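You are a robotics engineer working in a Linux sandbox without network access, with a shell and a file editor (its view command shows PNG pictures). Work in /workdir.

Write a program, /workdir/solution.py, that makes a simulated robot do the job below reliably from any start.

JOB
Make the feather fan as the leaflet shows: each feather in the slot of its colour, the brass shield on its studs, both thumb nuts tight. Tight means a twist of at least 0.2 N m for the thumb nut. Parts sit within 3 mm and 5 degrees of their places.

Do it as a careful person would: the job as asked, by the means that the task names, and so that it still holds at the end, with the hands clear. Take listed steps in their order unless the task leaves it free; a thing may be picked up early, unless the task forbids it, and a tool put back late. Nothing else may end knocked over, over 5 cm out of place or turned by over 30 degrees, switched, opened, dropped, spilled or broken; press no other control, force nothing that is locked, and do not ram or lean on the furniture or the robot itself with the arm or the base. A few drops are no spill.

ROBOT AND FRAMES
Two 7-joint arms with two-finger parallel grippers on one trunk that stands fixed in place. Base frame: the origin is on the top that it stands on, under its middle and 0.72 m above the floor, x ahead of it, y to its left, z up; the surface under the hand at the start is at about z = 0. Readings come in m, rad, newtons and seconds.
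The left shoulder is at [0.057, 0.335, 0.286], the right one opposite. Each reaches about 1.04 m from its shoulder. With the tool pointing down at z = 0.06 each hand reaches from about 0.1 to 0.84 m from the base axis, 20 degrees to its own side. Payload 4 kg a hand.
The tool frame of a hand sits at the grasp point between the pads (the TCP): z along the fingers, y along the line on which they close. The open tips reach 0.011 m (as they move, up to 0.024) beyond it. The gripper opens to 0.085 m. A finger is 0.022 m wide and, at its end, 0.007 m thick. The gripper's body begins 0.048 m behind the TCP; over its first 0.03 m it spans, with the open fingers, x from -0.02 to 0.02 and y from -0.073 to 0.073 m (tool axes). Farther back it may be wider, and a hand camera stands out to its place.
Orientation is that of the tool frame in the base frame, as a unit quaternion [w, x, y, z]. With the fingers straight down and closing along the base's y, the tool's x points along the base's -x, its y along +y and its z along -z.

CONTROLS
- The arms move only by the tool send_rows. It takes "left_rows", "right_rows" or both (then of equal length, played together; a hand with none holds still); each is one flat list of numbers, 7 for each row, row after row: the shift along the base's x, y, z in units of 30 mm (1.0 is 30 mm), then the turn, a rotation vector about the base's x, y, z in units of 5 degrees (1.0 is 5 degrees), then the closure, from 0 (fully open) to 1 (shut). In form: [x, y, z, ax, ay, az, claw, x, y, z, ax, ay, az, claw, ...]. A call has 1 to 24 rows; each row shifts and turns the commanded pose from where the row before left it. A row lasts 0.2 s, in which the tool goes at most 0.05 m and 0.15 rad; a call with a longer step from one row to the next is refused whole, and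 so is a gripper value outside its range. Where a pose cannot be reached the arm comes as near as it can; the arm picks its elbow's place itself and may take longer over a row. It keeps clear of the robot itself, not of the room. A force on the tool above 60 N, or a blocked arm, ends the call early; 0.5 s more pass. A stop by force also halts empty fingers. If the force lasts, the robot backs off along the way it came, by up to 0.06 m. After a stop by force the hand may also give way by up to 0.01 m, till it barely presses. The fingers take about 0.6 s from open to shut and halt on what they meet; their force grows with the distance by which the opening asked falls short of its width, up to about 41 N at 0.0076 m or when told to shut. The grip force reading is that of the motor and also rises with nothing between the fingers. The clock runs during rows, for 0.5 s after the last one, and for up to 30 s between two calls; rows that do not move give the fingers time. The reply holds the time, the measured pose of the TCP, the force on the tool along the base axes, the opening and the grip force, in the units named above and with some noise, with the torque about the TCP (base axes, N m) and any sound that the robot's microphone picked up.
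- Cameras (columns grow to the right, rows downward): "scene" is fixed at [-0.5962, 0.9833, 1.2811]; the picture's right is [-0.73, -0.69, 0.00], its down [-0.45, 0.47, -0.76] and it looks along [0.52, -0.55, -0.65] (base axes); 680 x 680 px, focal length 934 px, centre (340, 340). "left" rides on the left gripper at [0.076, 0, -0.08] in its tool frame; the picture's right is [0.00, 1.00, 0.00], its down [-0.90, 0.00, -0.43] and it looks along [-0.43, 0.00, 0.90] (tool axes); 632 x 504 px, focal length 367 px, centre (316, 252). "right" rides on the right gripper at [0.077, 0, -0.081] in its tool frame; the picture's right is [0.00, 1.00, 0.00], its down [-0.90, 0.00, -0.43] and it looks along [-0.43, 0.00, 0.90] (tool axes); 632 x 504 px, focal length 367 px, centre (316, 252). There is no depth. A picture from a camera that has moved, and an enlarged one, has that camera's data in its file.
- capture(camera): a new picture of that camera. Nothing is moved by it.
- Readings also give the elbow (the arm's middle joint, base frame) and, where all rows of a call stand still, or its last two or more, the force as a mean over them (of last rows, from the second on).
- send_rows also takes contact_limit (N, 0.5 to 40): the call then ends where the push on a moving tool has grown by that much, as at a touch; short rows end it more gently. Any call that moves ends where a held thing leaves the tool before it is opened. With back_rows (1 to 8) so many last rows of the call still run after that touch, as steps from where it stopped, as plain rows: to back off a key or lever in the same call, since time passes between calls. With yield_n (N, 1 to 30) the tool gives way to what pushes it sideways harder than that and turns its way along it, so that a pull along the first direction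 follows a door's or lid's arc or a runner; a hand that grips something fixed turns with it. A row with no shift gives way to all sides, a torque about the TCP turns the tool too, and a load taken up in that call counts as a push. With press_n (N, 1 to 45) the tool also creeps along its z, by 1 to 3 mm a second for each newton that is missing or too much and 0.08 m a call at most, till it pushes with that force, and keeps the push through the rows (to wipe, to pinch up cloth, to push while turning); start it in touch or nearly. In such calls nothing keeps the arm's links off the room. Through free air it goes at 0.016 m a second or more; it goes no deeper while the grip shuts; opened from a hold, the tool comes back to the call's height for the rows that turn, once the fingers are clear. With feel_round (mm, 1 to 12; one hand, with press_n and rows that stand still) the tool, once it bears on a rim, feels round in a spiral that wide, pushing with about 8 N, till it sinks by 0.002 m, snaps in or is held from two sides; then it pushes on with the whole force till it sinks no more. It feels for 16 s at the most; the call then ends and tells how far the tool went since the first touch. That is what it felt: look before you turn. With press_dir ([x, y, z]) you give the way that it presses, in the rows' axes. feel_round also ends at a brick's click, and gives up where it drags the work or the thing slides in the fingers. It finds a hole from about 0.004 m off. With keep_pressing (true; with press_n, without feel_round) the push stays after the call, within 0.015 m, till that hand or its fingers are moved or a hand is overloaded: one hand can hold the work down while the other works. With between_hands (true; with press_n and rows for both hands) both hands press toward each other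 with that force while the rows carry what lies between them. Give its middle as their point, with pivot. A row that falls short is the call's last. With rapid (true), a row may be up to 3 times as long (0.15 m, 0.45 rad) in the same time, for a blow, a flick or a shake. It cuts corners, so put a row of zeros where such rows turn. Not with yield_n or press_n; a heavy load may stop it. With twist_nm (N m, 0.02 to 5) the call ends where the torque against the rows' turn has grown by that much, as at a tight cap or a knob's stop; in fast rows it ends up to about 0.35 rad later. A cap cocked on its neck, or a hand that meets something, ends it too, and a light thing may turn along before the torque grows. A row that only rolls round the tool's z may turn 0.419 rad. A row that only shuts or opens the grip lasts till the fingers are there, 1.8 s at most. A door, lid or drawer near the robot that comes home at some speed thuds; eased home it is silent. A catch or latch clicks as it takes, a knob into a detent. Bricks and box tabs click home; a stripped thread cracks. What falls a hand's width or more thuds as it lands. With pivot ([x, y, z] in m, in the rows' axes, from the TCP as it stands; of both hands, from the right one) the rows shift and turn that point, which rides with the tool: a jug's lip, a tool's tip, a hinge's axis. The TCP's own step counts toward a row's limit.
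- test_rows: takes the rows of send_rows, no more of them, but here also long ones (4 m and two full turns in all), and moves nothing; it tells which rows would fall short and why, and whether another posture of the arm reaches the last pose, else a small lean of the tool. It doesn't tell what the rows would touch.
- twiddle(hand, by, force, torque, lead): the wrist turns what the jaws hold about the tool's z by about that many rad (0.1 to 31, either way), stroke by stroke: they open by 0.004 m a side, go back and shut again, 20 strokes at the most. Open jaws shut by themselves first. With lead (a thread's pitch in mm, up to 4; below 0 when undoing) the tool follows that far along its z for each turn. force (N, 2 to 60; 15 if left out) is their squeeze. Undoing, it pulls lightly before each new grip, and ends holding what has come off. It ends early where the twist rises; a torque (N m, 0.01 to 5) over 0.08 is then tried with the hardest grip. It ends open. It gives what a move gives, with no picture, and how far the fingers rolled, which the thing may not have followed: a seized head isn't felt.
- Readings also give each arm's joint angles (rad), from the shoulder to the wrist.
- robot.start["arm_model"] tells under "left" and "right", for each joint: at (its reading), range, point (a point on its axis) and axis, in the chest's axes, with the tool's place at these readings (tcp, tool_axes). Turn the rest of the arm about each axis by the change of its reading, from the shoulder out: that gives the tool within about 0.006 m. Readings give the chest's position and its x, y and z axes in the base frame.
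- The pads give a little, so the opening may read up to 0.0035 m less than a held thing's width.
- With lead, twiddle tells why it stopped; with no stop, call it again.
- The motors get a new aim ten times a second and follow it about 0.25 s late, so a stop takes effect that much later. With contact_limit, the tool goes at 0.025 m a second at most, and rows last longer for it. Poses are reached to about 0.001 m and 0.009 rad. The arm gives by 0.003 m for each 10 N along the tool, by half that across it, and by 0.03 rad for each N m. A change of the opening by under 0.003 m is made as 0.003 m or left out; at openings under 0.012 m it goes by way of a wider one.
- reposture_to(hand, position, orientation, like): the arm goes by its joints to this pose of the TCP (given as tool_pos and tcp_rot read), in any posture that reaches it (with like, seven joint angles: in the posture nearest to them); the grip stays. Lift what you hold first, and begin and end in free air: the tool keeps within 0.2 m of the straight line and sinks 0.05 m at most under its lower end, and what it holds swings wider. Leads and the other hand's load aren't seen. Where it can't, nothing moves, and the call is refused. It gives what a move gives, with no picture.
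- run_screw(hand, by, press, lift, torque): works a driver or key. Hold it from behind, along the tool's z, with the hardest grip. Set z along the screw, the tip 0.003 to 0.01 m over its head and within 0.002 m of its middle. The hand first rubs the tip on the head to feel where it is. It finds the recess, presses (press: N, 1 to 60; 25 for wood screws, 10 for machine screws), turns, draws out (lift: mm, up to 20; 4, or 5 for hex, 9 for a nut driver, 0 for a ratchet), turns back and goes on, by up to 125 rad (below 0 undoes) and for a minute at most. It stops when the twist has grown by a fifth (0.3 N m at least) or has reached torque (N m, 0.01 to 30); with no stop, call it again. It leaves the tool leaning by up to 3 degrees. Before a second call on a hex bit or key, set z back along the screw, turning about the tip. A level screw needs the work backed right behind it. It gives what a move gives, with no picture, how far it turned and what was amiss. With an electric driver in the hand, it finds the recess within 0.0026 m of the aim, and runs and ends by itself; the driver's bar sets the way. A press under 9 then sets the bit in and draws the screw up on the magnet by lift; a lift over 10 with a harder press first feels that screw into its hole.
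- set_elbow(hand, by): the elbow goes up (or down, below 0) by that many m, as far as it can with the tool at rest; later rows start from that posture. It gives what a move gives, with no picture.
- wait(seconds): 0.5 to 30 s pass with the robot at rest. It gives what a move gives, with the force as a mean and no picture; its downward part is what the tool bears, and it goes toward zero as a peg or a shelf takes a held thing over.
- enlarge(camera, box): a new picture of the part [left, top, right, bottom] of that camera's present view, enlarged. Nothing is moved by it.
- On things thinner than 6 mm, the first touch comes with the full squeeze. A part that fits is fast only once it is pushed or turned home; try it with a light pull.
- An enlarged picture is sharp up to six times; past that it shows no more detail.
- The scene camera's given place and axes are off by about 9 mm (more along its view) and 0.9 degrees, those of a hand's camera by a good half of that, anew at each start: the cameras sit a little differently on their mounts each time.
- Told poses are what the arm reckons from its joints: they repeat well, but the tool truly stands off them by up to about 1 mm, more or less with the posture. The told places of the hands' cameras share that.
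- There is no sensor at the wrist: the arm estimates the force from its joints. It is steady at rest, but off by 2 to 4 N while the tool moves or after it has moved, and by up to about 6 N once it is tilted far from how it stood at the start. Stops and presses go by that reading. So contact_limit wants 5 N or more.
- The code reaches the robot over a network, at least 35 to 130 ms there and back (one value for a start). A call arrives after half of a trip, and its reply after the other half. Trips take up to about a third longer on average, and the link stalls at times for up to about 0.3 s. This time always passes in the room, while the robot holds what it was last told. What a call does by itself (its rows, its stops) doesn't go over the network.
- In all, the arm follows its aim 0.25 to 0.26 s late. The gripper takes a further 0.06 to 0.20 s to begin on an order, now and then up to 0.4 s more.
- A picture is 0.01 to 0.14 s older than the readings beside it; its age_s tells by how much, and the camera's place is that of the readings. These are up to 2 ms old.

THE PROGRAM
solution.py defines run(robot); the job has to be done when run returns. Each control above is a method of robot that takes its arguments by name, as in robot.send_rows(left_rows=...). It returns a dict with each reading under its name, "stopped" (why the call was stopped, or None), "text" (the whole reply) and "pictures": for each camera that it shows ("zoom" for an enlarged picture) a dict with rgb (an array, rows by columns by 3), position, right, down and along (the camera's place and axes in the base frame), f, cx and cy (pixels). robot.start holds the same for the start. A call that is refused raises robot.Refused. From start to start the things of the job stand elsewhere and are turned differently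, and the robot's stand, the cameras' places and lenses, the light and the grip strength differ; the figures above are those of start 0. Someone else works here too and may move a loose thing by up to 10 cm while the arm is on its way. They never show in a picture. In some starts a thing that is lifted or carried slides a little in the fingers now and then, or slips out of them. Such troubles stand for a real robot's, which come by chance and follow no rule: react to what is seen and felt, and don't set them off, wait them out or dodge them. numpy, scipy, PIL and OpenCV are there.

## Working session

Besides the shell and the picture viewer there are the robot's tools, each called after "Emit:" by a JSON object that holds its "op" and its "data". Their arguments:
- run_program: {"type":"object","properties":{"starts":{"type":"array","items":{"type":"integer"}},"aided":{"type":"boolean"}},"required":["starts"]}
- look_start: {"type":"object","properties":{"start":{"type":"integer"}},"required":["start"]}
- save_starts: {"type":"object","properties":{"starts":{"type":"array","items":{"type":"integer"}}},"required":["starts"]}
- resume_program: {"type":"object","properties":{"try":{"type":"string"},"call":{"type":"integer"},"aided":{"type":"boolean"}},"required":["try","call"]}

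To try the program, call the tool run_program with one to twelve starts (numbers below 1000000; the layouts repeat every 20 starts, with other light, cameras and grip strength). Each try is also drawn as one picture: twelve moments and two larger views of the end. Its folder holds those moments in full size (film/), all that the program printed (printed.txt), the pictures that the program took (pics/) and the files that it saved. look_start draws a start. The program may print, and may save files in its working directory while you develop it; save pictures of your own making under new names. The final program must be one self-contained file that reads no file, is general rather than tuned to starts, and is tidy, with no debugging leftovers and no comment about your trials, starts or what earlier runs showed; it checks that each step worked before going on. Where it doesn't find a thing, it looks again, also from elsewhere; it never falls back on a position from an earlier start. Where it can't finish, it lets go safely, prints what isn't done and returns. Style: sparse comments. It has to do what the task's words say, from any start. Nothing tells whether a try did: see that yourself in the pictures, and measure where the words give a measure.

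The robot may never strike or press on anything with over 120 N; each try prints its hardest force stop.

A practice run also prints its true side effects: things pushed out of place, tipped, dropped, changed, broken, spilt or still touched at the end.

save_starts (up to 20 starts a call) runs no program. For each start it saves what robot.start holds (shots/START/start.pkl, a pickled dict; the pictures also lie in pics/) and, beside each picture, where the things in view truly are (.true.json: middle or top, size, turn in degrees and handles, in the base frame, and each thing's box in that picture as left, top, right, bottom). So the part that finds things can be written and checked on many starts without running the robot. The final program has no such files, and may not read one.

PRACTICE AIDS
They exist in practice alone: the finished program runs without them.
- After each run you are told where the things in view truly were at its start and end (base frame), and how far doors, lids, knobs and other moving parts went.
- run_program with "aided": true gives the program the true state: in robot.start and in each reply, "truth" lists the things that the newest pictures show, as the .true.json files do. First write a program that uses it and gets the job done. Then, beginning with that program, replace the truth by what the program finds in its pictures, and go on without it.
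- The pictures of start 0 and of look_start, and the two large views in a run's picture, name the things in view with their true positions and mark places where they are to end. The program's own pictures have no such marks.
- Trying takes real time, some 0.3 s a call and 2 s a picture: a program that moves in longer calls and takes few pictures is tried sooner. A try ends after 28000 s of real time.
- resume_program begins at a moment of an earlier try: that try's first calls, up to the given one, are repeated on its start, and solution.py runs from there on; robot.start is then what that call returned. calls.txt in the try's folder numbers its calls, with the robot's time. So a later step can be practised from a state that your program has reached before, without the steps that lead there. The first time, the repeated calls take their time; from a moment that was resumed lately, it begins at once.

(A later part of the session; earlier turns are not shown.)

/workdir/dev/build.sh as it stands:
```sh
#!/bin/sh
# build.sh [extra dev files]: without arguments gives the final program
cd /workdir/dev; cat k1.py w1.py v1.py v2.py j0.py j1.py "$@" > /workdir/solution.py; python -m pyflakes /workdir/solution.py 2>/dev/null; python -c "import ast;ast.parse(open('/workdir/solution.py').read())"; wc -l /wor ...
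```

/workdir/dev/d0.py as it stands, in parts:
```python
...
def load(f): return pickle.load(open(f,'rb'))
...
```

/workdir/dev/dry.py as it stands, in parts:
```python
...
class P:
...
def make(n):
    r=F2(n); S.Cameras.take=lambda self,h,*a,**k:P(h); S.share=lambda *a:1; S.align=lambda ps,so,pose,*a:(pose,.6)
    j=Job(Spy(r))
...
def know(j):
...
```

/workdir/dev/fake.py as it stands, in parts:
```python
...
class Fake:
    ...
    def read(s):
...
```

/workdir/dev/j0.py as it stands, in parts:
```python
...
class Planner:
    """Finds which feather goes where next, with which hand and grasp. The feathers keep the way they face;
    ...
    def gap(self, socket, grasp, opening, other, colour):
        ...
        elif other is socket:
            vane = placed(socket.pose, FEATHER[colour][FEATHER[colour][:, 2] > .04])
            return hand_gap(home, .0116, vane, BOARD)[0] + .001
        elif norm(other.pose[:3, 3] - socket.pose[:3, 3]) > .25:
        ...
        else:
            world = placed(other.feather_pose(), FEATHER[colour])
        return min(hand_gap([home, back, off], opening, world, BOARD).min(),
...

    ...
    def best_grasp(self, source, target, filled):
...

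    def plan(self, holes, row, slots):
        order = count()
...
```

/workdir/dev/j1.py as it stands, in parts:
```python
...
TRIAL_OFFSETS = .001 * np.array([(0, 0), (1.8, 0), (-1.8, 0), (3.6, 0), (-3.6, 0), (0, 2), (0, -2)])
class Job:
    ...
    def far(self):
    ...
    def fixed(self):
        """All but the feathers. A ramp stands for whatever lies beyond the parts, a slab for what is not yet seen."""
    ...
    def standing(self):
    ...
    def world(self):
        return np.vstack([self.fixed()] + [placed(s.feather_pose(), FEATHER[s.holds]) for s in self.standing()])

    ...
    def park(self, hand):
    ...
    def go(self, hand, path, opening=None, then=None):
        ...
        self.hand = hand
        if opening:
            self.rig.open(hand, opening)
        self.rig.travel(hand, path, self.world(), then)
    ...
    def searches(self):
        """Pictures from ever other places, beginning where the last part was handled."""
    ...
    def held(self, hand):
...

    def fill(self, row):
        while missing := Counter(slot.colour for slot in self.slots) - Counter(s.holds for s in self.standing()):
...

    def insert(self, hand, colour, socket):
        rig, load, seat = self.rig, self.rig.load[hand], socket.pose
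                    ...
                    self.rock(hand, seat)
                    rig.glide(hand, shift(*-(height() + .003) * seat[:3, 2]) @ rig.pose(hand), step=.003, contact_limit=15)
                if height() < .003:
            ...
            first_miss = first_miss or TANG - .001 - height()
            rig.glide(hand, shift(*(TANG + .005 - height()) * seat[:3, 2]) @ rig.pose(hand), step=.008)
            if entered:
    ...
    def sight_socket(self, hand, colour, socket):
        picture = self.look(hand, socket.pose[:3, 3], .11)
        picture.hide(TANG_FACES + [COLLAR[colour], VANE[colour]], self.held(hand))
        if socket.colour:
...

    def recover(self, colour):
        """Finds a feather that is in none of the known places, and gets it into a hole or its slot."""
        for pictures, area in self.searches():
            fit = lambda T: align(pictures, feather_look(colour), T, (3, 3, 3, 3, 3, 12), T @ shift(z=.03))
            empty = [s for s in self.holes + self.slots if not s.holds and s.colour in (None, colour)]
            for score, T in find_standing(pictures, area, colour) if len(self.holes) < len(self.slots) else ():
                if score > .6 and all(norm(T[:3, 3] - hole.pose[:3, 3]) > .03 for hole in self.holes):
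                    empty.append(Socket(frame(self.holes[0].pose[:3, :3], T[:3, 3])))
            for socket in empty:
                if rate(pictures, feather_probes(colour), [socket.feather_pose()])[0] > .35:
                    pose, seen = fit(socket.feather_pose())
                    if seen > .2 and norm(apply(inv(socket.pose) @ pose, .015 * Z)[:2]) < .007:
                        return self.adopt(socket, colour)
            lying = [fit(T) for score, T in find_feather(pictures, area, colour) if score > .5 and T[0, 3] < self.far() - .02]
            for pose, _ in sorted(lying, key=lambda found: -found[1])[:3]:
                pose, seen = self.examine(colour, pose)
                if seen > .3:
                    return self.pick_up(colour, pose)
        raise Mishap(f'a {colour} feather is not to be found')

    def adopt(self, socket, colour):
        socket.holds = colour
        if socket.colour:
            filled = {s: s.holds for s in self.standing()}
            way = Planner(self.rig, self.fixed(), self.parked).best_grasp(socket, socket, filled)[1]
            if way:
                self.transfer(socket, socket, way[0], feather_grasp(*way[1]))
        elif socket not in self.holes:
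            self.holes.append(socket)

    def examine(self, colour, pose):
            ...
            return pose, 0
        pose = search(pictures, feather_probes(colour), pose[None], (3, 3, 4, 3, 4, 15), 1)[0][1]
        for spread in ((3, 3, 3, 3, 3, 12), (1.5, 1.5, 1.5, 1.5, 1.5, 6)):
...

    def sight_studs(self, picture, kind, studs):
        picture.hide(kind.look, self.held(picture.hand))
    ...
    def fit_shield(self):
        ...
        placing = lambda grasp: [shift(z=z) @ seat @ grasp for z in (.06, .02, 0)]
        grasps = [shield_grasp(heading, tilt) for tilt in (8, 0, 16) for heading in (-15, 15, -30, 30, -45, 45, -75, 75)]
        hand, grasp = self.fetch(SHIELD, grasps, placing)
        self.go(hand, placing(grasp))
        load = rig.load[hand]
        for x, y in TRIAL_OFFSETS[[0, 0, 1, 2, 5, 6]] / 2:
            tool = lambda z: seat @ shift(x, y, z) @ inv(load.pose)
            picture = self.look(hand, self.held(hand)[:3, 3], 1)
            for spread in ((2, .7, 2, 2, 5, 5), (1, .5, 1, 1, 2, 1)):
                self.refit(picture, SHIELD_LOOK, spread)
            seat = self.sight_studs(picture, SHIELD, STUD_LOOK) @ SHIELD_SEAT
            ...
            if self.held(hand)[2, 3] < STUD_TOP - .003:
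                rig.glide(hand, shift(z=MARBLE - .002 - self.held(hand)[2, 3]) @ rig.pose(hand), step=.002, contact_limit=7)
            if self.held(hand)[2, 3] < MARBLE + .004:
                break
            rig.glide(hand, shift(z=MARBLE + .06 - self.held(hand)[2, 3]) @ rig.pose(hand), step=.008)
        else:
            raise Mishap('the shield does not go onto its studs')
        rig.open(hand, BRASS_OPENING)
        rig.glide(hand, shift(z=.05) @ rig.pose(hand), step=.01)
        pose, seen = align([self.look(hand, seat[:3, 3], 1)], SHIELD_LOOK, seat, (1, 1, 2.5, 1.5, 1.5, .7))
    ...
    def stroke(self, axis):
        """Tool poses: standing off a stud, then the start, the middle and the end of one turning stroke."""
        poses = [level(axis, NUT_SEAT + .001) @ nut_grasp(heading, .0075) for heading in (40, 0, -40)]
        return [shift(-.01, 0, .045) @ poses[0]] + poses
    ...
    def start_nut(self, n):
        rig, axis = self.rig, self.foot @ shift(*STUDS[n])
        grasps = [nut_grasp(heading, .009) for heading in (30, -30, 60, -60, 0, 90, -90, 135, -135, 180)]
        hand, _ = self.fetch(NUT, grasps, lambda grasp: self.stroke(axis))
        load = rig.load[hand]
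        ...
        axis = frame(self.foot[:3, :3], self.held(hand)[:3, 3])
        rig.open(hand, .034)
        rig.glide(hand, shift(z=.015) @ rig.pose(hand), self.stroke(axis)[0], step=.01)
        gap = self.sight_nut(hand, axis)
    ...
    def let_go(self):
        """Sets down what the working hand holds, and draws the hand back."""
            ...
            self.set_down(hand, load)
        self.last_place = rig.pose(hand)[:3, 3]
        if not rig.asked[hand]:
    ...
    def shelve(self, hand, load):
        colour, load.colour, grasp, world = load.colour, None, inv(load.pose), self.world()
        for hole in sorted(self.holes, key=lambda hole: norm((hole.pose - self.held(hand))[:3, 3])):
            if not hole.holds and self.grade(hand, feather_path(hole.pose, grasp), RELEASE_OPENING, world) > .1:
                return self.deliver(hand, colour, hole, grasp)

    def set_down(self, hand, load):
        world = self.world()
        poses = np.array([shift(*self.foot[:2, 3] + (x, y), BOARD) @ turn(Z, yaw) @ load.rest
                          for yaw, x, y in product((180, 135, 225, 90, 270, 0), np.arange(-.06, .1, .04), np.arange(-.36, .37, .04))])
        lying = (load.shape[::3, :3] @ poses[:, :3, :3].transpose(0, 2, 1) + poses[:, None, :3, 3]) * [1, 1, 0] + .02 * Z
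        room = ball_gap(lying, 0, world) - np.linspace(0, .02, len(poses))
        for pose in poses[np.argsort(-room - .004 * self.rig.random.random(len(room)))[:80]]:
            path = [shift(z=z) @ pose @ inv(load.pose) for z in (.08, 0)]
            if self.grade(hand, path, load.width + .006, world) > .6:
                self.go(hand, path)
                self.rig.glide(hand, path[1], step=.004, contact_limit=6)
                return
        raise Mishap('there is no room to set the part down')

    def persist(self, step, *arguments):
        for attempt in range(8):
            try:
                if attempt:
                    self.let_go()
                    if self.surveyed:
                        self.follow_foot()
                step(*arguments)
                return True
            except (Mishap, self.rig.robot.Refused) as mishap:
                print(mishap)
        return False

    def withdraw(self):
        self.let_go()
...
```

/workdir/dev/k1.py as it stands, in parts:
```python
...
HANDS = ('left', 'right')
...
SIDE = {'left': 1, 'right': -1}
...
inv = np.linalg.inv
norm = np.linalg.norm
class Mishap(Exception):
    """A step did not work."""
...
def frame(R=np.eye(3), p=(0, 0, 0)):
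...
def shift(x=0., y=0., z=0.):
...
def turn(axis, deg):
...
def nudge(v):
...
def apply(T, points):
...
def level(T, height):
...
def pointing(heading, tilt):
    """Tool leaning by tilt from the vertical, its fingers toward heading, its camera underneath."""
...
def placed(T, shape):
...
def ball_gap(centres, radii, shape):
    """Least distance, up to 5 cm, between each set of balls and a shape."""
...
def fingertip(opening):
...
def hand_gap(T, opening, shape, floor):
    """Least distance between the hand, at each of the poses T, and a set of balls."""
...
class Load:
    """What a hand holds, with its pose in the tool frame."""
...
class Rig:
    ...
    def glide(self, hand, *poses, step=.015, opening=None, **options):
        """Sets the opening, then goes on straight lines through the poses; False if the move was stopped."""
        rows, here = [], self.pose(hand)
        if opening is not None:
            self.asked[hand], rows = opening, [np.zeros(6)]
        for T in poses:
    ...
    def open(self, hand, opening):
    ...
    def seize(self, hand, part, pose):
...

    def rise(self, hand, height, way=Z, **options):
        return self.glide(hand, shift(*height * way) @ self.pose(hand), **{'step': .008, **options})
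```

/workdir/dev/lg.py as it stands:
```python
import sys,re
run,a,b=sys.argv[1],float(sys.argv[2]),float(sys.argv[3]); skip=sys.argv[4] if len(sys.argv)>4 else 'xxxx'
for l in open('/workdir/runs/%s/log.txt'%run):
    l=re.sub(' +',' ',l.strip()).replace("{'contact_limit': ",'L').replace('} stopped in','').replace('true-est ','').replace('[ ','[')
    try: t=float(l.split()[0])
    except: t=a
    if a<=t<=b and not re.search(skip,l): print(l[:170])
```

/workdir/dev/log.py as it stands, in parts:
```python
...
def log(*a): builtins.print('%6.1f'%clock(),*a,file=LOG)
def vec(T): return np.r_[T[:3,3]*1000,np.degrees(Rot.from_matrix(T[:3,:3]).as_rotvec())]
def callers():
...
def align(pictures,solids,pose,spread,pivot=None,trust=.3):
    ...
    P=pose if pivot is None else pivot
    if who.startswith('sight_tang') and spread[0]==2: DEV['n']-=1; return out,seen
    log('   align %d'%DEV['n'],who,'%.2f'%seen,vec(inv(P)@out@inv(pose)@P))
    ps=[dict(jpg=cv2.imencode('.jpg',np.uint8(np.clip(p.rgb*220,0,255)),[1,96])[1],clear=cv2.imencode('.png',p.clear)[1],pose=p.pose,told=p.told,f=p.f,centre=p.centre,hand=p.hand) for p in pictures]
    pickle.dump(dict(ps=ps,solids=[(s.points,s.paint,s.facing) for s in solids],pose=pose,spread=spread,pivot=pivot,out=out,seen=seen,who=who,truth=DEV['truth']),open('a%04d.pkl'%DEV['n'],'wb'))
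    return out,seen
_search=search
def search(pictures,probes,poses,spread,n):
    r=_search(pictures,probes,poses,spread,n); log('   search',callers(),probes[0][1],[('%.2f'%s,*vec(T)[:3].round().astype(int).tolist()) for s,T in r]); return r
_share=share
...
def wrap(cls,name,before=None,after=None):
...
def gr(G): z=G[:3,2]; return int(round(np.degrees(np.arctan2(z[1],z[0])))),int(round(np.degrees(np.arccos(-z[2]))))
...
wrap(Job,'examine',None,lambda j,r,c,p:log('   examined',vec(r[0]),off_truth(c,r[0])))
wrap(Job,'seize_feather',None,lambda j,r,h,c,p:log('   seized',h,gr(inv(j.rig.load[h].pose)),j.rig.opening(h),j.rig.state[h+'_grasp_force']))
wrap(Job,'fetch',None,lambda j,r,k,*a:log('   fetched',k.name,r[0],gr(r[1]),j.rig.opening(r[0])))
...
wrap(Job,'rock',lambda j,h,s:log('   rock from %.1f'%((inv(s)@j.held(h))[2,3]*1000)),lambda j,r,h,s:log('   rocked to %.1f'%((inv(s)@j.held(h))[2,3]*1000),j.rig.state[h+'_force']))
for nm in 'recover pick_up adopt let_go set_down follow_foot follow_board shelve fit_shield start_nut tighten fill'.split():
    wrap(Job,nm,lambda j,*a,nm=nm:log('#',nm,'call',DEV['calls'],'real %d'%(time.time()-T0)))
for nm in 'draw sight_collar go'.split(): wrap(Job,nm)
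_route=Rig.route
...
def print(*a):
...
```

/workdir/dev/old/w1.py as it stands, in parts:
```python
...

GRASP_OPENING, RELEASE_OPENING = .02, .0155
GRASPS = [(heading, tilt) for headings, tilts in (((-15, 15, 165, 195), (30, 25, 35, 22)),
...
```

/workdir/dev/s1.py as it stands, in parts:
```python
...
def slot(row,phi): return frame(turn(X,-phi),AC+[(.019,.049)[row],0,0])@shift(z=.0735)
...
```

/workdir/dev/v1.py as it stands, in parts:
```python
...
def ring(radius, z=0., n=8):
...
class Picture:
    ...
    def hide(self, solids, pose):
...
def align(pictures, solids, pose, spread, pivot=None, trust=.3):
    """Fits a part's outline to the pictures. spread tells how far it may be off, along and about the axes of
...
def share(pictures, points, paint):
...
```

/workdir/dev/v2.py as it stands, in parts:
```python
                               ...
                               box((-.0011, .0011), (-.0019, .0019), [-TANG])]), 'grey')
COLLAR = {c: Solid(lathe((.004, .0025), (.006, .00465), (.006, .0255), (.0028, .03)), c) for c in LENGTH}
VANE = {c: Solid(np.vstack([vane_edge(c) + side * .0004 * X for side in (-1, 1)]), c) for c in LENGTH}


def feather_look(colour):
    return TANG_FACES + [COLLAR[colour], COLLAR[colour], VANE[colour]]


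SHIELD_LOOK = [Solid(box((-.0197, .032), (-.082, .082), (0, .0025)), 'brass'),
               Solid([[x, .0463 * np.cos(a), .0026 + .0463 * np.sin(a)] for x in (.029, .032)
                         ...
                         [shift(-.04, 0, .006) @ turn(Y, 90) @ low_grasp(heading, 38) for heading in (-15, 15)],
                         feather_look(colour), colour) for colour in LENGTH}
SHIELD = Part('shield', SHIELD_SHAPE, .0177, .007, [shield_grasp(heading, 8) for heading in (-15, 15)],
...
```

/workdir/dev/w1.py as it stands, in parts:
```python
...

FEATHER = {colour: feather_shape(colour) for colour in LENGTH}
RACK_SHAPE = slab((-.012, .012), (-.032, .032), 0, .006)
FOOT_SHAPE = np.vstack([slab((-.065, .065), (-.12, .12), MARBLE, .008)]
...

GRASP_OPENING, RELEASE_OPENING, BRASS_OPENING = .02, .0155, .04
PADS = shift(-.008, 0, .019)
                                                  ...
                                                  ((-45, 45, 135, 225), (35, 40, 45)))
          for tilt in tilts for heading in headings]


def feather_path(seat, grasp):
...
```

```bash
cd /workdir/dev; python - <<'E'
import re
def sub(f,a,b,n=1):
    s=open(f).read(); assert s.count(a)==n,(f,a,s.count(a)); open(f,'w').write(s.replace(a,b))
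def between(f,a,b,new):
    s=open(f).read(); i=s.index(a); k=s.index(b,i); open(f,'w').write(s[:i]+new+s[k:])
sub('w1.py',"FEATHER = {colour: feather_shape(colour) for colour in LENGTH}\n","")
sub('v2.py','''def feather_look(colour):
    return TANG_FACES + [COLLAR[colour], COLLAR[colour], VANE[colour]]


''','')
sub('v2.py',"for c in LENGTH}\n\n\nSHIELD_LOOK","for c in LENGTH}\n\nSHIELD_LOOK")
sub('v2.py',"feather_look(colour), colour) for colour in LENGTH}","TANG_FACES + 2 * [COLLAR[colour]] + [VANE[colour]], colour) for colour in LENGTH}")
sub('j0.py','''            vane = placed(socket.pose, FEATHER[colour][FEATHER[colour][:, 2] > .04])
            return hand_gap(home, .0116, vane, BOARD)[0] + .001''','''            shape = FEATHERS[colour].shape
            return hand_gap(home, .0116, placed(socket.pose, shape[shape[:, 2] > .04]), BOARD)[0] + .001''')
sub('j0.py',"FEATHER[colour])","FEATHERS[colour].shape)")
sub('j0.py','''    def plan(self, holes, row, slots):''','''    def spare(self, holes, row, colour):
        """The empty slot of that colour which can best be filled after the rest of its row."""
        def cost(slot):
            filled = {s: s.colour for s in row if s is not slot}
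            return min(self.best_grasp(hole, slot, {**filled, hole: colour})[0] for hole in holes)

        return min((s for s in row if s.colour == colour and not s.holds), key=cost, default=None)

    def plan(self, holes, row, slots):''')
J='j1.py'
sub(J,"        return np.vstack([self.fixed()] + [placed(s.feather_pose(), FEATHER[s.holds]) for s in self.standing()])","        return np.vstack([self.fixed()] + [placed(s.feather_pose(), FEATHERS[s.holds].shape) for s in self.standing()])")
sub(J,"        if opening:\n","        if opening is not None:\n")
between(J,"    def fill(self, row):","    def insert(self",'''    def missing(self):
        return list((Counter(s.colour for s in self.slots) - Counter(s.holds for s in self.standing())).elements())

    def fill(self, row):
        """A fallen feather that cannot be got at waits until the others have left the racks."""
        for _ in range(5):
            if not any(self.recover(colour) for colour in set(self.missing())):
                break
        planner, open_row = Planner(self.rig, self.fixed(), self.parked), list(row)
        for colour in self.missing():
            spare = planner.spare(self.holes, open_row, colour)
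            open_row = [slot for slot in open_row if slot is not spare]
        for source, target, hand, grasp in planner.plan(self.holes, open_row, self.slots):
            self.transfer(source, target, hand, feather_grasp(*grasp))
        if not all(slot.holds for slot in row):
            raise Mishap(f'a {self.missing()[0]} feather lies out of reach')

    def transfer(self, source, target, hand, grasp):
        colour, (off, over, home, back) = source.holds, feather_path(source.pose, grasp)
        self.go(hand, [off, back, home, over], GRASP_OPENING, feather_path(target.pose, grasp))
        source.holds, self.bound_for = None, target
        if source.colour:
            pose = self.sight_seated(hand, colour, source.feather_pose())
        else:
            pose = self.sight_racked(hand, colour, source.pose)
            source.pose = level(pose, RACK)
        self.draw(hand, colour, pose, grasp)
        self.deliver(hand, colour, target, grasp)

    def sight_racked(self, hand, colour, pose):
        picture = self.look(hand, apply(pose, .015 * Z), .09)
        pose, seen = align([picture], [COLLAR[colour]], pose, (3, 3, .5, 0, 0, 0))
        if seen < .1 or seen + share([picture], apply(pose, COLLAR_AXIS), colour) / 2 < .3:
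            raise Mishap(f'the {colour} feather is not in its rack')
        return pose

    def sight_seated(self, hand, colour, pose):
        picture, look = self.look(hand, apply(pose, .015 * Z), .09), 2 * [COLLAR[colour]] + [VANE[colour]]
        pose, seen = align([picture], look, pose, (.6, .6, 4, 3, 1.5, 0), pose @ shift(z=-.005))
        if seen < .17:
            raise Mishap(f'the {colour} feather does not stand where it was put')
        return pose

    def draw(self, hand, colour, pose, grasp):
        rig, (off, _, home, back) = self.rig, feather_path(pose, grasp)
        rig.open(hand, GRASP_OPENING)
        rig.glide(hand, back, home, step=.01)
        rig.seize(hand, FEATHERS[colour], pose)
        try:
            rig.glide(hand, pose @ shift(z=.035) @ grasp, step=.008)
        except Mishap:
            rig.load[hand] = None
            rig.glide(hand, home, step=.003, contact_limit=6)
            raise
        rig.glide(hand, off, step=.012)

    def deliver(self, hand, colour, socket, grasp):
        rig = self.rig
        self.go(hand, feather_path(socket.pose, grasp))
        for _ in range(3):
            try:
                seat = self.insert(hand, colour, socket)
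            except Mishap:
                rig.rise(hand, .05, socket.pose[:3, 2])
                raise
            # The feather sags in its slot; a pad that it leant on would drag it up again.
            rest, across = Socket(seat, angle=socket.angle).feather_pose(), rig.pose(hand)[:3, 1]
            sag = np.clip(apply(rest - self.held(hand), .019 * Z) @ across, -.002, .002)
            clear = shift(*.7 * sag * across) @ rig.pose(hand)
            rig.open(hand, RELEASE_OPENING)
            rig.glide(hand, clear, clear @ shift(z=-.028), feather_path(seat, grasp)[0], step=.008)
            pose = self.sight_seated(hand, colour, rest)
            if (inv(seat) @ pose)[2, 3] < .002:
                socket.holds = colour
                return
            self.draw(hand, colour, pose, grasp)
        raise Mishap(f'the {colour} feather does not stay down')

''')
sub(J,"rig.glide(hand, shift(*-(height() + .003) * seat[:3, 2]) @ rig.pose(hand), step=.003, contact_limit=15)","rig.rise(hand, -.003 - height(), seat[:3, 2], step=.003, contact_limit=15)")
sub(J,"rig.glide(hand, shift(*(TANG + .005 - height()) * seat[:3, 2]) @ rig.pose(hand), step=.008)","rig.rise(hand, TANG + .005 - height(), seat[:3, 2])")
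sub(J,"picture.hide(TANG_FACES + [COLLAR[colour], VANE[colour]], self.held(hand))","picture.hide(FEATHERS[colour].look, self.held(hand))")
between(J,"    def recover(self","    def adopt(self",'''    def recover(self, colour):
        """Finds a feather that is in none of the known places and brings it nearer to its slot, if it can."""
        refuted = []
        for pictures, area in self.searches():
            fit = lambda T: align(pictures, FEATHERS[colour].look, T, (3, 3, 3, 3, 3, 12), T @ shift(z=.03))
            empty = [s for s in self.holes + self.slots if not s.holds and s.colour in (None, colour)]
            for score, T in find_standing(pictures, area, colour) if len(self.holes) < len(self.slots) else ():
                if score > .6 and all(norm(T[:3, 3] - hole.pose[:3, 3]) > .03 for hole in self.holes):
                    empty.append(Socket(frame(self.holes[0].pose[:3, :3], T[:3, 3])))
            for socket in empty:
                if rate(pictures, feather_probes(colour), [socket.feather_pose()])[0] > .35:
                    pose, seen = fit(socket.feather_pose())
                    if seen > .2 and norm(apply(inv(socket.pose) @ pose, .015 * Z)[:2]) < .007:
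                        self.adopt(socket, colour)
                        return True
            lying = []
            for hidden in ([], FOOT_BULK):
                found = find_feather([picture.hide(hidden, self.foot) for picture in pictures], area, colour)
                lying += [fit(T) for score, T in found if score > .5 and T[0, 3] < self.far() - .02]
            for pose, seen in sorted(lying, key=lambda found: -found[1])[:4]:
                middle = apply(pose, .06 * Z)
                if seen > .15 and all(norm(middle - other) > .015 for other in refuted):
                    pose, seen = self.examine(colour, pose)
                    if seen > .285:
                        return self.pick_up(colour, pose)
                    refuted.append(middle)
        raise Mishap(f'a {colour} feather is not to be found')

''')
between(J,"        pose = search(pictures, feather_probes(colour), pose[None]","    def sight_studs(self",'''        rolls = [pose @ turn(Z, roll) for roll in range(0, 180, 30)]
        return pin_down(pictures, feather_probes(colour), FEATHERS[colour].look, rolls, (3, 3, 3, 3, 3, 6))

    def pick_up(self, colour, pose):
        """Takes a lying feather to an empty socket or, if no grasp serves for both, to a better place to lie."""
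        rig, world = self.rig, self.world()
        floor = BOARD if apply(pose, .015 * Z)[2] > BOARD + .002 else 0
        sockets = [hole for hole in self.holes if not hole.holds]
        sockets += [s for s in [self.bound_for] if s and s.colour == colour and not s.holds]
        flat, ways = abs(pose[2, 1]) < .4, []
        for tilt, heading, hand in product((30, 38, 45, 60, 90), range(0, 360, 15), HANDS):
            grasp = low_grasp(heading, tilt)
            if (pose @ grasp)[2, 2] < -.3 and (grade := self.grade(hand, approach(pose @ grasp), .018, world, floor)) > .1:
                ways.append((.3 * grade, hand, grasp, None, np.eye(4)))
                for socket, flip in product(sockets if flat and tilt <= 45 else (), (np.eye(4), turn(Z, 180))):
                    both = min(grade, self.grade(hand, feather_path(socket.pose, flip @ grasp), RELEASE_OPENING, world))
                    if both > .1:
                        ways.append((both + .3 * grade - .2 * bool(socket.colour), hand, grasp, socket, flip))
                    if both == grade:
                        break
        if not ways:
            return self.drag(pose, world, floor)
        _, hand, grasp, socket, flip = max(ways, key=lambda way: way[0] + .05 * rig.random.random())
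        self.go(hand, approach(pose @ grasp), GRASP_OPENING)
        picture = self.look(hand, apply(pose, .02 * Z), .12)
        pose, _ = align([picture], FEATHERS[colour].look, pose, (1.5, 1.5, 1.5, 1, 1, 2), pose @ shift(z=.03))
        off, near, home = approach(pose @ grasp)
        rig.glide(hand, near, step=.01)
        if not rig.glide(hand, home, step=.002, contact_limit=5):
            rig.rise(hand, .001)
        rig.seize(hand, FEATHERS[colour], pose @ inv(flip))
        rig.rise(hand, .07)
        if socket:
            self.deliver(hand, colour, socket, flip @ grasp)
        else:
            rig.load[hand].shelved = True
            self.let_go()
        return True

    def drag(self, pose, world, floor):
        """Slides a feather's collar into the open under the shut fingertips, if they can get at it."""
        rig, collar, ways = self.rig, apply(pose, COLLAR_AXIS), []
        room = lambda move: ball_gap([collar + move], .006, world)[0]
        moves = [move for move in ring(.02, n=12) if room(move) > room(0) + .005 and room(move / 2) > room(0)]
        for move, heading, tilt, hand in product(moves, range(0, 360, 45), (0, 20), HANDS):
            on = shift(*collar[1] + move / 4 + .006 * Z) @ pointing(heading, tilt) @ shift(z=-fingertip(0))
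            path = [shift(z=.06) @ on, on, shift(*move) @ on]
            if (grade := self.grade(hand, path, 0, world, floor)) > .3:
                ways.append((room(move) + .02 * grade, hand, path))
        if ways:
            _, hand, (above, on, beside) = max(ways, key=lambda way: way[0])
            self.go(hand, [above, on, beside], 0)
            rig.glide(hand, shift(z=.006) @ on)
            rig.rise(hand, -.009, step=.0015, contact_limit=5)
            rig.rise(hand, 1, (beside - on)[:3, 3], step=.002, press_n=4, press_dir=[0, 0, -1])
            rig.rise(hand, .05)
            self.last_place = beside[:3, 3]
        return bool(ways)

    # -- shield and nuts

    def seek(self, part, pictures, area):
        for pose in part.find(pictures, area):
            known = [(other, T) for other in (SHIELD, NUT) for T in self.loose[other.name]]
            known += [(other, self.foot @ T) for other, T in self.fitted if other is part]
            gaps = [ball_gap(pose[None, None, :3, 3], 0, placed(T, other.shape))[0] for other, T in known]
            if min(gaps, default=1) > .008 and sum(other is part for other, _ in known) < part.number:
                self.loose[part.name].append(pose)

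    def fetch(self, part, grasps, placing):
        """Picks up a loose part with the first hand and grasp that also suit the path placing(grasp)."""
        rig, known = self.rig, self.loose[part.name]
        for pictures, area in () if known else self.searches():
            self.seek(part, pictures, area)
            if known:
                break
        if not known:
            raise Mishap(f'a {part.name} is not to be found')
        pose, world = known[0], self.world()
        inward = .06 * (self.foot[:2, 3] - pose[:2, 3]) / max(norm(self.foot[:2, 3] - pose[:2, 3]), .2)
        descent = lambda T: [shift(*inward, .09) @ T, shift(z=.03) @ T, T, shift(*inward, .045) @ T]
        floor, opening = min(BOARD, (pose @ inv(part.rest))[2, 3] + .002), part.width + .012
        best = 0, 0, None, None
        for grasp, hand in product(grasps, HANDS):
            if best[0] < 1 and (grade := self.grade(hand, descent(pose @ grasp), opening, world, floor)):
                both = min(grade, self.grade(hand, placing(grasp), opening, world))
                best = max(best, (round(both, 1), grade, hand, grasp), key=lambda way: way[:2])
        both, grade, hand, grasp = best
        if not grade:
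            known.pop(0)
            raise Mishap(f'the {part.name} lies out of reach')
        self.go(hand, descent(pose @ grasp), .06, placing(grasp))
        known.pop(0)
        for leg, spread in ((1, (3, 3, 1, .5, .5, 2)), (2, (1.5, 1.5, .7, .5, .5, 1))):
            picture = self.look(hand, pose[:3, 3], .08 + 2 * np.abs(part.shape[:, 1]).max())
            pose, seen = align([picture], part.look, pose, spread)
            if seen < .3:
                raise Mishap(f'the {part.name} is not where it was')
            rig.open(hand, opening + .004 if leg == 1 else opening)
            rig.glide(hand, descent(pose @ grasp)[leg], step=.005, contact_limit=10)
        rig.seize(hand, part, pose)
        rig.glide(hand, *descent(pose @ grasp)[1::2], step=.01)
        if not both:
            raise Mishap(f'the {part.name} has to be laid down and taken anew')
        return hand, grasp

''')
s=open(J).read(); s=re.sub(r'\bkind\b','part',s); open(J,'w').write(s)
between(J,"        grasps = [shield_grasp(","        load = rig.load[hand]\n        for x, y in TRIAL_OFFSETS[[0, 0, 1, 2, 5, 6]] / 2",'''        hand, grasp = self.fetch(SHIELD, [shield_grasp(*way) for way in BRASS_GRASPS], placing)
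        aside = (inv(seat) @ self.held(hand))[1, 3]
        for y in (.2, .1):
            via = seat @ shift(-.006, y * np.sign(aside), .027) @ grasp
            if abs(aside) > y + .03 and self.grade(hand, [via], SHIELD.width, self.world()) > .5:
                self.go(hand, [via], then=placing(grasp))
        self.go(hand, placing(grasp))
''')
sub(J,"rig.glide(hand, shift(z=MARBLE - .002 - self.held(hand)[2, 3]) @ rig.pose(hand), step=.002, contact_limit=7)","rig.rise(hand, MARBLE - .002 - self.held(hand)[2, 3], step=.002, contact_limit=7)")
sub(J,"rig.glide(hand, shift(z=MARBLE + .06 - self.held(hand)[2, 3]) @ rig.pose(hand), step=.008)","rig.rise(hand, MARBLE + .06 - self.held(hand)[2, 3])")
sub(J,'''        rig.open(hand, BRASS_OPENING)
        rig.glide(hand, shift(z=.05) @ rig.pose(hand), step=.01)''','''        rig.open(hand, .034)
        rig.rise(hand, .05)''')
sub(J,"nut_grasp(heading, .0075)","nut_grasp(heading, 8, .0075)")
sub(J,'''        grasps = [nut_grasp(heading, .009) for heading in (30, -30, 60, -60, 0, 90, -90, 135, -135, 180)]
        hand, _ = self.fetch(NUT, grasps, lambda grasp: self.stroke(axis))''','''        hand, _ = self.fetch(NUT, [nut_grasp(*way) for way in BRASS_GRASPS], lambda grasp: self.stroke(axis))''')
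between(J,"        load = rig.load[hand]\n        if load and load.colour and load.width > .01:","        self.last_place = rig.pose(hand)[:3, 3]",'''        load = rig.load[hand]
        if load and load.part.colour and abs(load.width - load.part.width) < .0013 and not load.shelved:
            self.shelve(hand, load)
        if rig.load[hand] and load.width > .001:
            self.set_down(hand, load)
''')
sub(J,'''        colour, load.colour, grasp, world = load.colour, None, inv(load.pose), self.world()
''','''        load.shelved, grasp, world = True, inv(load.pose), self.world()
''')
sub(J,"return self.deliver(hand, colour, hole, grasp)","return self.deliver(hand, load.part.colour, hole, grasp)")
between(J,"    def set_down(self","    def persist(",'''    def set_down(self, hand, load):
        """Lays the load on a free spot of the board, where it can be taken up well."""
        rig, part, world = self.rig, load.part, self.world()
        if abs(load.width - part.width) > .002 and load.shape is part.shape:
            load.shape = part.shape + [0, 0, 0, .012]
            if part.colour:
                # A feather that slides off its collar is caught by the quill, its vane flat between the pads.
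                load.pose = inv(shift(z=.025) @ feather_grasp(90, np.degrees(np.arccos(-load.pose[2, 2]))))
            rig.rise(hand, .06, contact_limit=8)
        rest = laid_down(inv(load.pose)) if part.colour else part.rest
        tool = rest @ inv(load.pose)
        tool[2, 3] += max(0, .002 - hand_gap(tool, load.width + .006, world[:0], 0)[0])
        places = np.array([shift(*self.foot[:2, 3] + (x, y), BOARD) @ turn(Z, yaw) for x, y, yaw in
                           product(np.arange(-.06, .1, .02), np.arange(-.36, .37, .02), range(0, 360, 30))])
        lying = apply(rest, part.shape[::5, :3]) @ places[:, :3, :3].transpose(0, 2, 1) + places[:, None, :3, 3]
        room = ball_gap(lying * [1, 1, 0] + .02 * Z, 0, world) + .006 * rig.random.random(len(places))
        handy = lambda place: any(all(self.grade(h, approach(place @ T), part.width + .006, world) > .6
                                      for T in part.retakes) for h in HANDS)
        for check in (handy, np.any):
            for place in places[np.argsort(-room)[:min(400, (room > .02).sum())]]:
                path = [shift(z=.08) @ place @ tool, place @ tool]
                if self.grade(hand, path, load.width + .006, world) > .6 and check(place):
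                    self.go(hand, path)
                    rig.glide(hand, path[1], step=.004, contact_limit=6)
                    return
        raise Mishap(f'there is no room to set the {part.name} down')

''')
sub(J,"for attempt in range(8):","for attempt in range(10):")
sub('w1.py',"GRASP_OPENING, RELEASE_OPENING, BRASS_OPENING = .02, .0155, .04","GRASP_OPENING, RELEASE_OPENING = .02, .0155")
sub('w1.py',"          for tilt in tilts for heading in headings]\n","""          for tilt in tilts for heading in headings]
BRASS_GRASPS = [(side * heading, tilt) for tilt in (8, 0, 16, 28) for heading in range(0, 181, 15) for side in (-1, 1)]
""")
E
./build.sh; grep -n "\.colour\b" j1.py | head -30
```

```text
1593 /workdir/solution.py
149:        for colour, n in Counter(slot.colour for slot in self.slots).items():
176:        return list((Counter(s.colour for s in self.slots) - Counter(s.holds for s in self.standing())).elements())
196:        if source.colour:
264:            if socket.colour and hand_gap(feather_path(seat, inv(load.pose))[1:], .012, self.world(), BOARD).min() < -.0035:
303:        if socket.colour:
317:            empty = [s for s in self.holes + self.slots if not s.holds and s.colour in (None, colour)]
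342:        if socket.colour:
364:        sockets += [s for s in [self.bound_for] if s and s.colour == colour and not s.holds]
373:                        ways.append((both + .3 * grade - .2 * bool(socket.colour), hand, grasp, socket, flip))
576:        if load and load.part.colour and abs(load.width - load.part.width) < .0013 and not load.shelved:
592:                return self.deliver(hand, load.part.colour, hole, grasp)
599:            if part.colour:
603:        rest = laid_down(inv(load.pose)) if part.colour else part.rest
```

```bash
cd /workdir/dev; python - <<'E'
import re
def sub(f,a,b,n=1):
    s=open(f).read(); assert s.count(a)==n,(f,a,s.count(a)); open(f,'w').write(s.replace(a,b))
J='j1.py'
sub('k1.py','''    def rise(self, hand, height, way=Z, **options):
        return self.glide(hand, shift(*height * way) @ self.pose(hand), **{'step': .008, **options})
''','''    def move(self, hand, by, step=.008, **options):
        return self.glide(hand, shift(*by) @ self.pose(hand), step=step, **options)
''')
for a,b in [("rig.rise(hand, .05, socket.pose[:3, 2])","rig.move(hand, .05 * socket.pose[:3, 2])"),
 ("rig.rise(hand, -.003 - height(), seat[:3, 2],","rig.move(hand, -(height() + .003) * seat[:3, 2],"),
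 ("rig.rise(hand, TANG + .005 - height(), seat[:3, 2])","rig.move(hand, (TANG + .005 - height()) * seat[:3, 2])"),
 ("rig.rise(hand, 1, (beside - on)[:3, 3],","rig.move(hand, (beside - on)[:3, 3],"),
 ("rig.rise(hand, MARBLE - .002 - self.held(hand)[2, 3],","rig.move(hand, (MARBLE - .002 - self.held(hand)[2, 3]) * Z,"),
 ("rig.rise(hand, MARBLE + .06 - self.held(hand)[2, 3])","rig.move(hand, (MARBLE + .06 - self.held(hand)[2, 3]) * Z)"),
 ("rig.open(hand, opening + .004 if leg == 1 else opening)","rig.open(hand, (.06, opening)[leg - 1])"),
 ("        for check in (handy, np.any):","        for choosy in (True, False):"),
 ("> .6 and check(place):","> .6 and (not choosy or handy(place)):")]: sub(J,a,b)
s=open(J).read(); s=re.sub(r'rig\.rise\(hand, (-?[\d.]+)',r'rig.move(hand, \1 * Z',s); open(J,'w').write(s)
sub('w1.py',"BRASS_GRASPS = [(side * heading, tilt) for tilt in (8, 0, 16, 28) for heading in range(0, 181, 15) for side in (-1, 1)]",
"""BRASS_GRASPS = [(side * heading, tilt) for tilt in (8, 0, 16, 28)
                for heading in (15, 30, 45, 60, 0, *range(75, 181, 15)) for side in (-1, 1)]""")
L='log.py'
sub(L,"wrap(Job,'seize_feather',None,lambda j,r,h,c,p:log('   seized',h,gr(inv(j.rig.load[h].pose)),j.rig.opening(h),j.rig.state[h+'_grasp_force']))",
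"wrap(Rig,'seize',None,lambda g,r,h,c,p:log('   seized',h,gr(inv(g.load[h].pose)),g.opening(h),g.state[h+'_grasp_force']))")
sub(L,"'draw sight_collar go'","'draw sight_racked sight_seated go'")
sub(L,"'recover pick_up adopt","'recover pick_up drag adopt")
sub(L,"    if who.startswith('sight_tang') and spread[0]==2: DEV['n']-=1; return out,seen\n","    if who.startswith('sight_tang') and spread[0]==2 or who.startswith('pin_down'): DEV['n']-=1; return out,seen\n")
sub(L,"_search=search\n","""_pin=pin_down
def pin_down(pictures,probes,solids,starts,spread):
    out,seen=_pin(pictures,probes,solids,starts,spread); DEV['n']+=1; who=callers(); log('   align %d'%DEV['n'],who,'%.2f'%seen,vec(out)); keep(pictures,solids,starts[0],spread,None,out,seen,who); return out,seen
_search=search
""")
sub(L,"""    ps=[dict(jpg""","""    keep(pictures,solids,pose,spread,pivot,out,seen,who); return out,seen
def keep(pictures,solids,pose,spread,pivot,out,seen,who):
    ps=[dict(jpg""")
sub(L,"""open('a%04d.pkl'%DEV['n'],'wb'))
    return out,seen
""","""open('a%04d.pkl'%DEV['n'],'wb'))
""")
sub(L,"r=_search(pictures,probes,poses,spread,n); log(","r=_search(pictures,probes,poses,spread,n); callers().startswith('pin_down') or log(")
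E
grep -n "rig.move" j1.py | cut -c1-150; ./build.sh log.py; sed -i 's/S.share=lambda \*a:1;/S.share=lambda *a:1;/' dry.py; time python dry.py 0 2>&1 | tail; python lg.py ../../tmp/f 0 9999 'align|held|IN u|DONE' | tail -22
```

```text
238:                rig.move(hand, .05 * socket.pose[:3, 2])
273:                    rig.move(hand, -(height() + .003) * seat[:3, 2], step=.003, contact_limit=15)
278:            rig.move(hand, (TANG + .005 - height()) * seat[:3, 2])
385:            rig.move(hand, .001 * Z)
387:        rig.move(hand, .07 * Z)
409:            rig.move(hand, -.009 * Z, step=.0015, contact_limit=5)
410:            rig.move(hand, (beside - on)[:3, 3], step=.002, press_n=4, press_dir=[0, 0, -1])
411:            rig.move(hand, .05 * Z)
493:                rig.move(hand, (MARBLE - .002 - self.held(hand)[2, 3]) * Z, step=.002, contact_limit=7)
496:            rig.move(hand, (MARBLE + .06 - self.held(hand)[2, 3]) * Z)
500:        rig.move(hand, .05 * Z)
602:            rig.move(hand, .06 * Z, contact_limit=8)
1705 /workdir/solution.py
[3, 3] 52.06550042456099
left [1, 1, 1, 1, 1, 1] 86.57861964723156
right [1, 1, 1, 1, 1, 1] 126.22832556282906
282.32413509867416 14.167860746383667
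580.8399802410787 52.96670866012573
1187.336212498611 62.71323013305664
MB 183.208
530.7 route left 3 0.80 m 1.6 rad x 0.31-0.47 z<0.27 q6 0.6 1.3
538.8 search find_hole<sight_socket shade [('0.00', 294, 259, 32)]
547.8 ## blue [300.0, 265.0] -> -16 right (15, 35) call 246 real 51
562.8 seized right (15, 35) 0.0117 0
566.0 route right 2 0.24 m 1.0 rad x 0.25-0.28 z<0.18 q6 0.9 0.8
580.8 # fit_shield call 262 real 52
604.4 seized left (-30, 8) 0.018 0
607.0 fetched shield left (-30, 8) 0.018
607.0 route left 1 0.13 m 0.4 rad x 0.22-0.27 z<0.09 q6 1.2 0.9
608.7 route left 2 0.10 m 0.3 rad x 0.26-0.27 z<0.10 q6 0.9 0.8
610.6 route left 2 0.11 m 0.4 rad x 0.26-0.28 z<0.12 q6 0.8 0.7
622.3 # start_nut call 283 real 56
648.6 seized right (15, 8) 0.0254 0
651.2 fetched thumb nut right (15, 8) 0.0254
651.2 route right 1 0.21 m 0.7 rad x 0.24-0.26 z<0.11 q6 0.9 0.5
660.1 # tighten call 298 real 59
905.1 # start_nut call 394 real 60
917.0 seized right (60, 8) 0.0254 0
919.6 fetched thumb nut right (60, 8) 0.0254
919.6 route right 1 0.14 m 0.4 rad x 0.23-0.26 z<0.11 q6 0.9 0.7
927.9 # tighten call 407 real 61
1174.0 # let_go call 503 real 62
real	1m3.207s
user	1m2.123s
sys	0m0.491s
```

```bash
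cd /workdir/dev; cat > c37.py <<'E'
exec(open('/workdir/dev/dry.py').read().split("if __name__")[0])
import pickle,re
P.pose=np.eye(4)
def fresh(nlong=0,nshort=0):
    r,j=make(0); know(j); j.park('left'); j.park('right')
    for s in j.rows[0][:nlong]+j.rows[1][:nshort]:
        h=[h for h in j.holes if h.holds==s.colour][-1]; s.holds,h.holds=h.holds,None
    return r,j
S.find_hole=lambda ps,pose:pose
def rv(v): return nudge(np.r_[np.array(v[:3])/1000,np.radians(v[3:])])
def lost(j,c): h=[h for h in j.holes if h.holds==c][0]; h.holds=None
def flat_after(T):
    yaw=np.degrees(np.arctan2(T[1,2],T[0,2])); return shift(*T[:2,3],.015)@turn(Z,yaw)@turn(Y,92)
which=sys.argv[1]
if which=='lay':
  for colour,hand,g,w in (('green','left',feather_grasp(195,30),.0029),('red','left',feather_grasp(-105,42),.0117),('white','right',low_grasp(15,90),.0117),('green','right',low_grasp(75,60),.0117)):
    r,j=fresh(2) if colour!='white' else fresh(6,2); lost(j,colour); t=time.time()
    j.go(hand,[shift(.3,.05*SIDE[hand],.25)@pointing(0,20)]); r.want=r.o[hand]=w; j.rig.asked[hand]=0; j.rig.state=r.read()
    L=j.rig.load[hand]=Load(FEATHERS[colour],inv(g),w); L.shelved=True
    j.set_down(hand,L); T=j.held(hand); print(colour,hand,'laid',S.vec(T),'axis',T[:3,2]*10,'roll',T[2,1],round(time.time()-t))
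    j.rig.load[hand]=None; j.let_go(); r.want=.0117; t=time.time()
    j.pick_up(colour,flat_after(T)); print('   missing',j.missing(),round(time.time()-t))
if which=='drag':
    r,j=fresh(6,1); lost(j,'blue'); t=time.time(); T=rv([354.2,374.1,16.5,-77.7,30.3,27.5]); r.want=.0117
    print(j.pick_up('blue',T),j.last_place,j.missing(),round(time.time()-t))
    T[:2,3]+=j.last_place[:2]-apply(T,.0145*Z)[:2]; print(j.pick_up('blue',T),j.last_place,j.missing(),round(time.time()-t))
    r,j=fresh(0); lost(j,'red'); t=time.time(); T=rv([341.7,336.1,15.4,64.1,66.5,-87.2])
    j.recover=lambda c:j.pick_up(c,T if not j.hand or 1 else T)
    print(j.persist(j.fill,j.rows[0]),j.missing(),[s.holds for s in j.rows[0]],round(time.time()-t))
if which=='brass':
    for v in ([256.3,-36.8,31.8,16.5,-.2,-4.9],[262.9,7.4,44.5,18,1.5,-11.9],[221.4,22.2,19.2,.5,-28,0],[215,-280,17,0,0,12],[205,-300,17,0,0,-10]):
        r,j=fresh(6,5); j.loose['shield']=[rv(v)]; r.want=.018; t=time.time(); S.DEV['job']=j
        for k in range(3):
            try: j.fit_shield(); print(v,'ok',k,round(time.time()-t)); break
            except Mishap as e:
                print('  ',e)
                if not j.hand or not j.rig.load[j.hand]: break
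                h=j.hand; L=j.rig.load[h]; j.set_down(h,L); T=j.held(h); j.rig.load[h]=None; j.let_go(); j.loose['shield']=[T]; print('   laid',S.vec(T))
    for v in ([267,51,47],[260,224,22],[230,60,22],[300,-50,22],[295,110,47],[330,340,22]):
        r,j=fresh(6,5); j.loose['shield']=[]; j.fitted.append((SHIELD,SHIELD_SEAT)); j.loose['thumb nut']=[rv(v+[0,0,0])]; r.want=.0254; j.sight_nut=lambda *a:0.; t=time.time()
        try: j.start_nut(1); print(v,'ok',round(time.time()-t))
        except Mishap as e: print(v,e)
E
(python c37.py lay > /tmp/o1.txt 2>&1; python c37.py drag >> /tmp/o1.txt 2>&1) & python c37.py brass > /tmp/o2.txt 2>&1; wait; cat /tmp/o1.txt /tmp/o2.txt
```

```text
green left laid [ 324.8 -154.8   18.3  -45.7  -59.6   12.8] axis [-8.4  4.8  2.6] roll -0.6826999403223915 8
   missing [] 5
red left laid [ 329.6 -135.    22.5   19.6  -73.1  -25.6] axis [-9.7  0.   2.6] roll 0.48284201121735537 4
   missing [] 19
white right laid [ 424.6  -75.1   18.4   93.9   25.2 -122.4] axis [-8.4 -4.8  2.6] roll -6.834389258203737e-05 6
   missing ['white'] 0
green right laid [ 290.  -135.4   18.9  -93.9  -25.1  122.4] axis [-9.7  0.   2.6] roll -0.4828108209507837 3
   missing [] 11
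True [0.3 0.4 0. ] ['blue'] 2
LOW EASE left [1.5 0.8 0.2 2.5 2.6 0.9 1.8]
LOW EASE left [1.6 0.8 0.2 2.5 2.6 0.9 1.8]
LOW EASE left [1.6 0.8 0.2 2.5 2.6 0.8 1.8]
LOW EASE left [1.6 0.8 0.2 2.5 2.6 0.8 1.8]
LOW EASE left [1.6 0.7 0.2 2.5 2.6 0.8 1.8]
LOW EASE left [1.6 0.7 0.2 2.5 2.6 0.8 1.8]
LOW EASE left [1.6 0.7 0.2 2.5 2.6 0.8 1.8]
True [ 0.3 -0.1  0. ] ['blue'] 14
Traceback (most recent call last):
  File "/workdir/dev/c37.py", line 29, in <module>
    print(j.persist(j.fill,j.rows[0]),j.missing(),[s.holds for s in j.rows[0]],round(time.time()-t))
          ~~~~~~~~~^^^^^^^^^^^^^^^^^^
  File "/workdir/solution.py", line 1568, in persist
    self.follow_foot()
    ~~~~~~~~~~~~~~~~^^
  File "/workdir/solution.py", line 1650, in w_f
    try: r=f(self,*a,**k)
           ~^^^^^^^^^^^^^
  File "/workdir/solution.py", line 1054, in follow_foot
    pose, seen = self.sight_dots(picture, around(centre, .2))
                 ~~~~~~~~~~~~~~~^^^^^^^^^^^^^^^^^^^^^^^^^^^^^
  File "/workdir/solution.py", line 1042, in sight_dots
    for score, T in find_foot([picture], area) if score > .4]
                    ~~~~~~~~~^^^^^^^^^^^^^^^^^
  File "/workdir/solution.py", line 764, in find_foot
    poses = spread_out(spots(pictures, 'blue', .008, area, [blue[2]], 600, .002), YAWS, blue)
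                       ~~~~~^^^^^^^^^^^^^^^^^^^^^^^^^^^^^^^^^^^^^^^^^^^^^^^^^^^^
  File "/workdir/solution.py", line 663, in spots
    grid, score = grid[score > .2], score[score > .2]
                                    ~~~~~^^^^^^^^^^^^
TypeError: 'int' object is not subscriptable
[256.3, -36.8, 31.8, 16.5, -0.2, -4.9] ok 0 6
   the shield has to be laid down and taken anew
   laid [ 270.  -114.6   10.1    0.    -0.    90. ]
[262.9, 7.4, 44.5, 18, 1.5, -11.9] ok 1 8
   the shield has to be laid down and taken anew
   laid [ 269.8 -114.7   10.2    0.    -0.    90. ]
[221.4, 22.2, 19.2, 0.5, -28, 0] ok 1 7
[215, -280, 17, 0, 0, 12] ok 0 3
[205, -300, 17, 0, 0, -10] ok 0 3
[267, 51, 47] ok 6
[260, 224, 22] ok 9
[230, 60, 22] ok 2
[300, -50, 22] the thumb nut lies out of reach
[295, 110, 47] the thumb nut lies out of reach
[330, 340, 22] ok 3
```

```bash
cd /workdir/dev; python - <<'E'
s=open('c37.py').read()
s=s.replace("S.find_hole=","S.Job.follow_foot=lambda s:None; S.find_hole=")
s+='''
if which=='map':
    for nl,ns in ((2,0),(6,2)):
        r,j=fresh(nl,ns); world=j.world(); part=FEATHERS['white' if ns else 'green']
        for yaw in range(90,271,30):
            o=[]
            for x in (.25,.29,.33,.37):
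                o.append(' '.join(''.join(h[0] if all(j.grade(h,approach(shift(x,y,BOARD)@turn(Z,yaw)@T),.018,world)>.6 for T in part.retakes) else '.' for h in HANDS) for y in (-.16,-.13,-.1,-.07,.25,.3,.35)))
            print(nl,ns,yaw,' | '.join(o))
'''
open('c37.py','w').write(s)
E
python c37.py drag 2>&1 | grep -v LOW > /tmp/o1.txt & python c37.py map; wait; cat /tmp/o1.txt;  python lg.py ../../tmp/f 0 9999 '^[0-9.]+ (align|held|IN u|DONE|route|search)' | tail -22
```

```text
2 0 90 .. .. .. .. .. .. .. | .. .. .. .. .. .. .. | .. .. .. .. .. .. .. | .. .. .. .. .. .. ..
2 0 120 .. .. .. .. .. .. .. | .. .. .. .. .. .. .. | .. .. .. .. .. .. .. | .. .. .. .. .. .. ..
2 0 150 .. .. .. .. .. .. .. | .. .. .. .. .. .. .. | .. .. .. .. .. .. .. | .. .. .. .. .. .. ..
2 0 180 .. .. .. .. .. .. .. | .. .. .. .. .. .. .. | .. .. .. .. .. .. .. | .. .. .. .. .. .. ..
2 0 210 .. .. .. .. .. .. .. | .. .. .. .. .. .. .. | .. .. .. .. .. .. .. | .. .. .. .. .. .. ..
2 0 240 .. .. .. .. .. .. .. | .. .. .. .. .. .. .. | .. .. .. .. .. .. .. | .. .. .. .. .. .. ..
2 0 270 .. .. .. .. .. .. .. | .. .. .. .. .. .. .. | .. .. .. .. .. .. .. | .. .. .. .. .. .. ..
6 2 90 .. .. .. .. .. .. .. | .. .. .. .. .. .. .. | .. .. .. .. .. .. .. | .. .. .. .. .. .. ..
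6 2 120 .. .. .. .. .. .. .. | .. .. .. .. .. .. .. | .. .. .. .. .. .. .. | .. .. .. .. .. .. ..
6 2 150 .. .. .. .. .. .. .. | .. .. .. .. .. .. .. | .. .. .. .. .. .. .. | .. .. .. .. .. .. ..
6 2 180 .. .. .. .. .. .. .. | .. .. .. .. .. .. .. | .. .. .. .. .. .. .. | .. .. .. .. .. .. ..
6 2 210 .. .. .. .. .. .. .. | .. .. .. .. .. .. .. | .. .. .. .. .. .. .. | .. .. .. .. .. .. ..
6 2 240 .. .. .. .. .. .. .. | .. .. .. .. .. .. .. | .. .. .. .. .. .. .. | .. .. .. .. .. .. ..
6 2 270 .. .. .. .. .. .. .. | .. .. .. .. .. .. .. | .. .. .. .. .. .. .. | .. .. .. .. .. .. ..
True [0.3 0.4 0. ] ['blue'] 2
True [ 0.3 -0.1  0. ] ['blue'] 13
False [] [None, 'green', 'brown', 'brown', 'green', 'red'] 32
229.4 MISHAP fill no way to bring the remaining feathers to their slots [0.015500000000000003, 0.015500000000000003]
229.4 no way to bring the remaining feathers to their slots
229.4 # let_go call 124 real 38
229.4 # fill call 124 real 38
229.4 MISHAP fill no way to bring the remaining feathers to their slots [0.015500000000000003, 0.015500000000000003]
229.4 no way to bring the remaining feathers to their slots
229.4 # let_go call 124 real 39
229.4 # fill call 124 real 39
229.4 MISHAP fill no way to bring the remaining feathers to their slots [0.015500000000000003, 0.015500000000000003]
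229.4 no way to bring the remaining feathers to their slots
229.4 # let_go call 124 real 41
229.4 # fill call 124 real 41
229.4 MISHAP fill no way to bring the remaining feathers to their slots [0.015500000000000003, 0.015500000000000003]
229.4 no way to bring the remaining feathers to their slots
229.4 # let_go call 124 real 42
229.4 # fill call 124 real 42
229.4 MISHAP fill no way to bring the remaining feathers to their slots [0.015500000000000003, 0.015500000000000003]
229.4 no way to bring the remaining feathers to their slots
229.4 # let_go call 124 real 44
229.4 # fill call 124 real 44
229.4 MISHAP fill no way to bring the remaining feathers to their slots [0.015500000000000003, 0.015500000000000003]
229.4 no way to bring the remaining feathers to their slots
```

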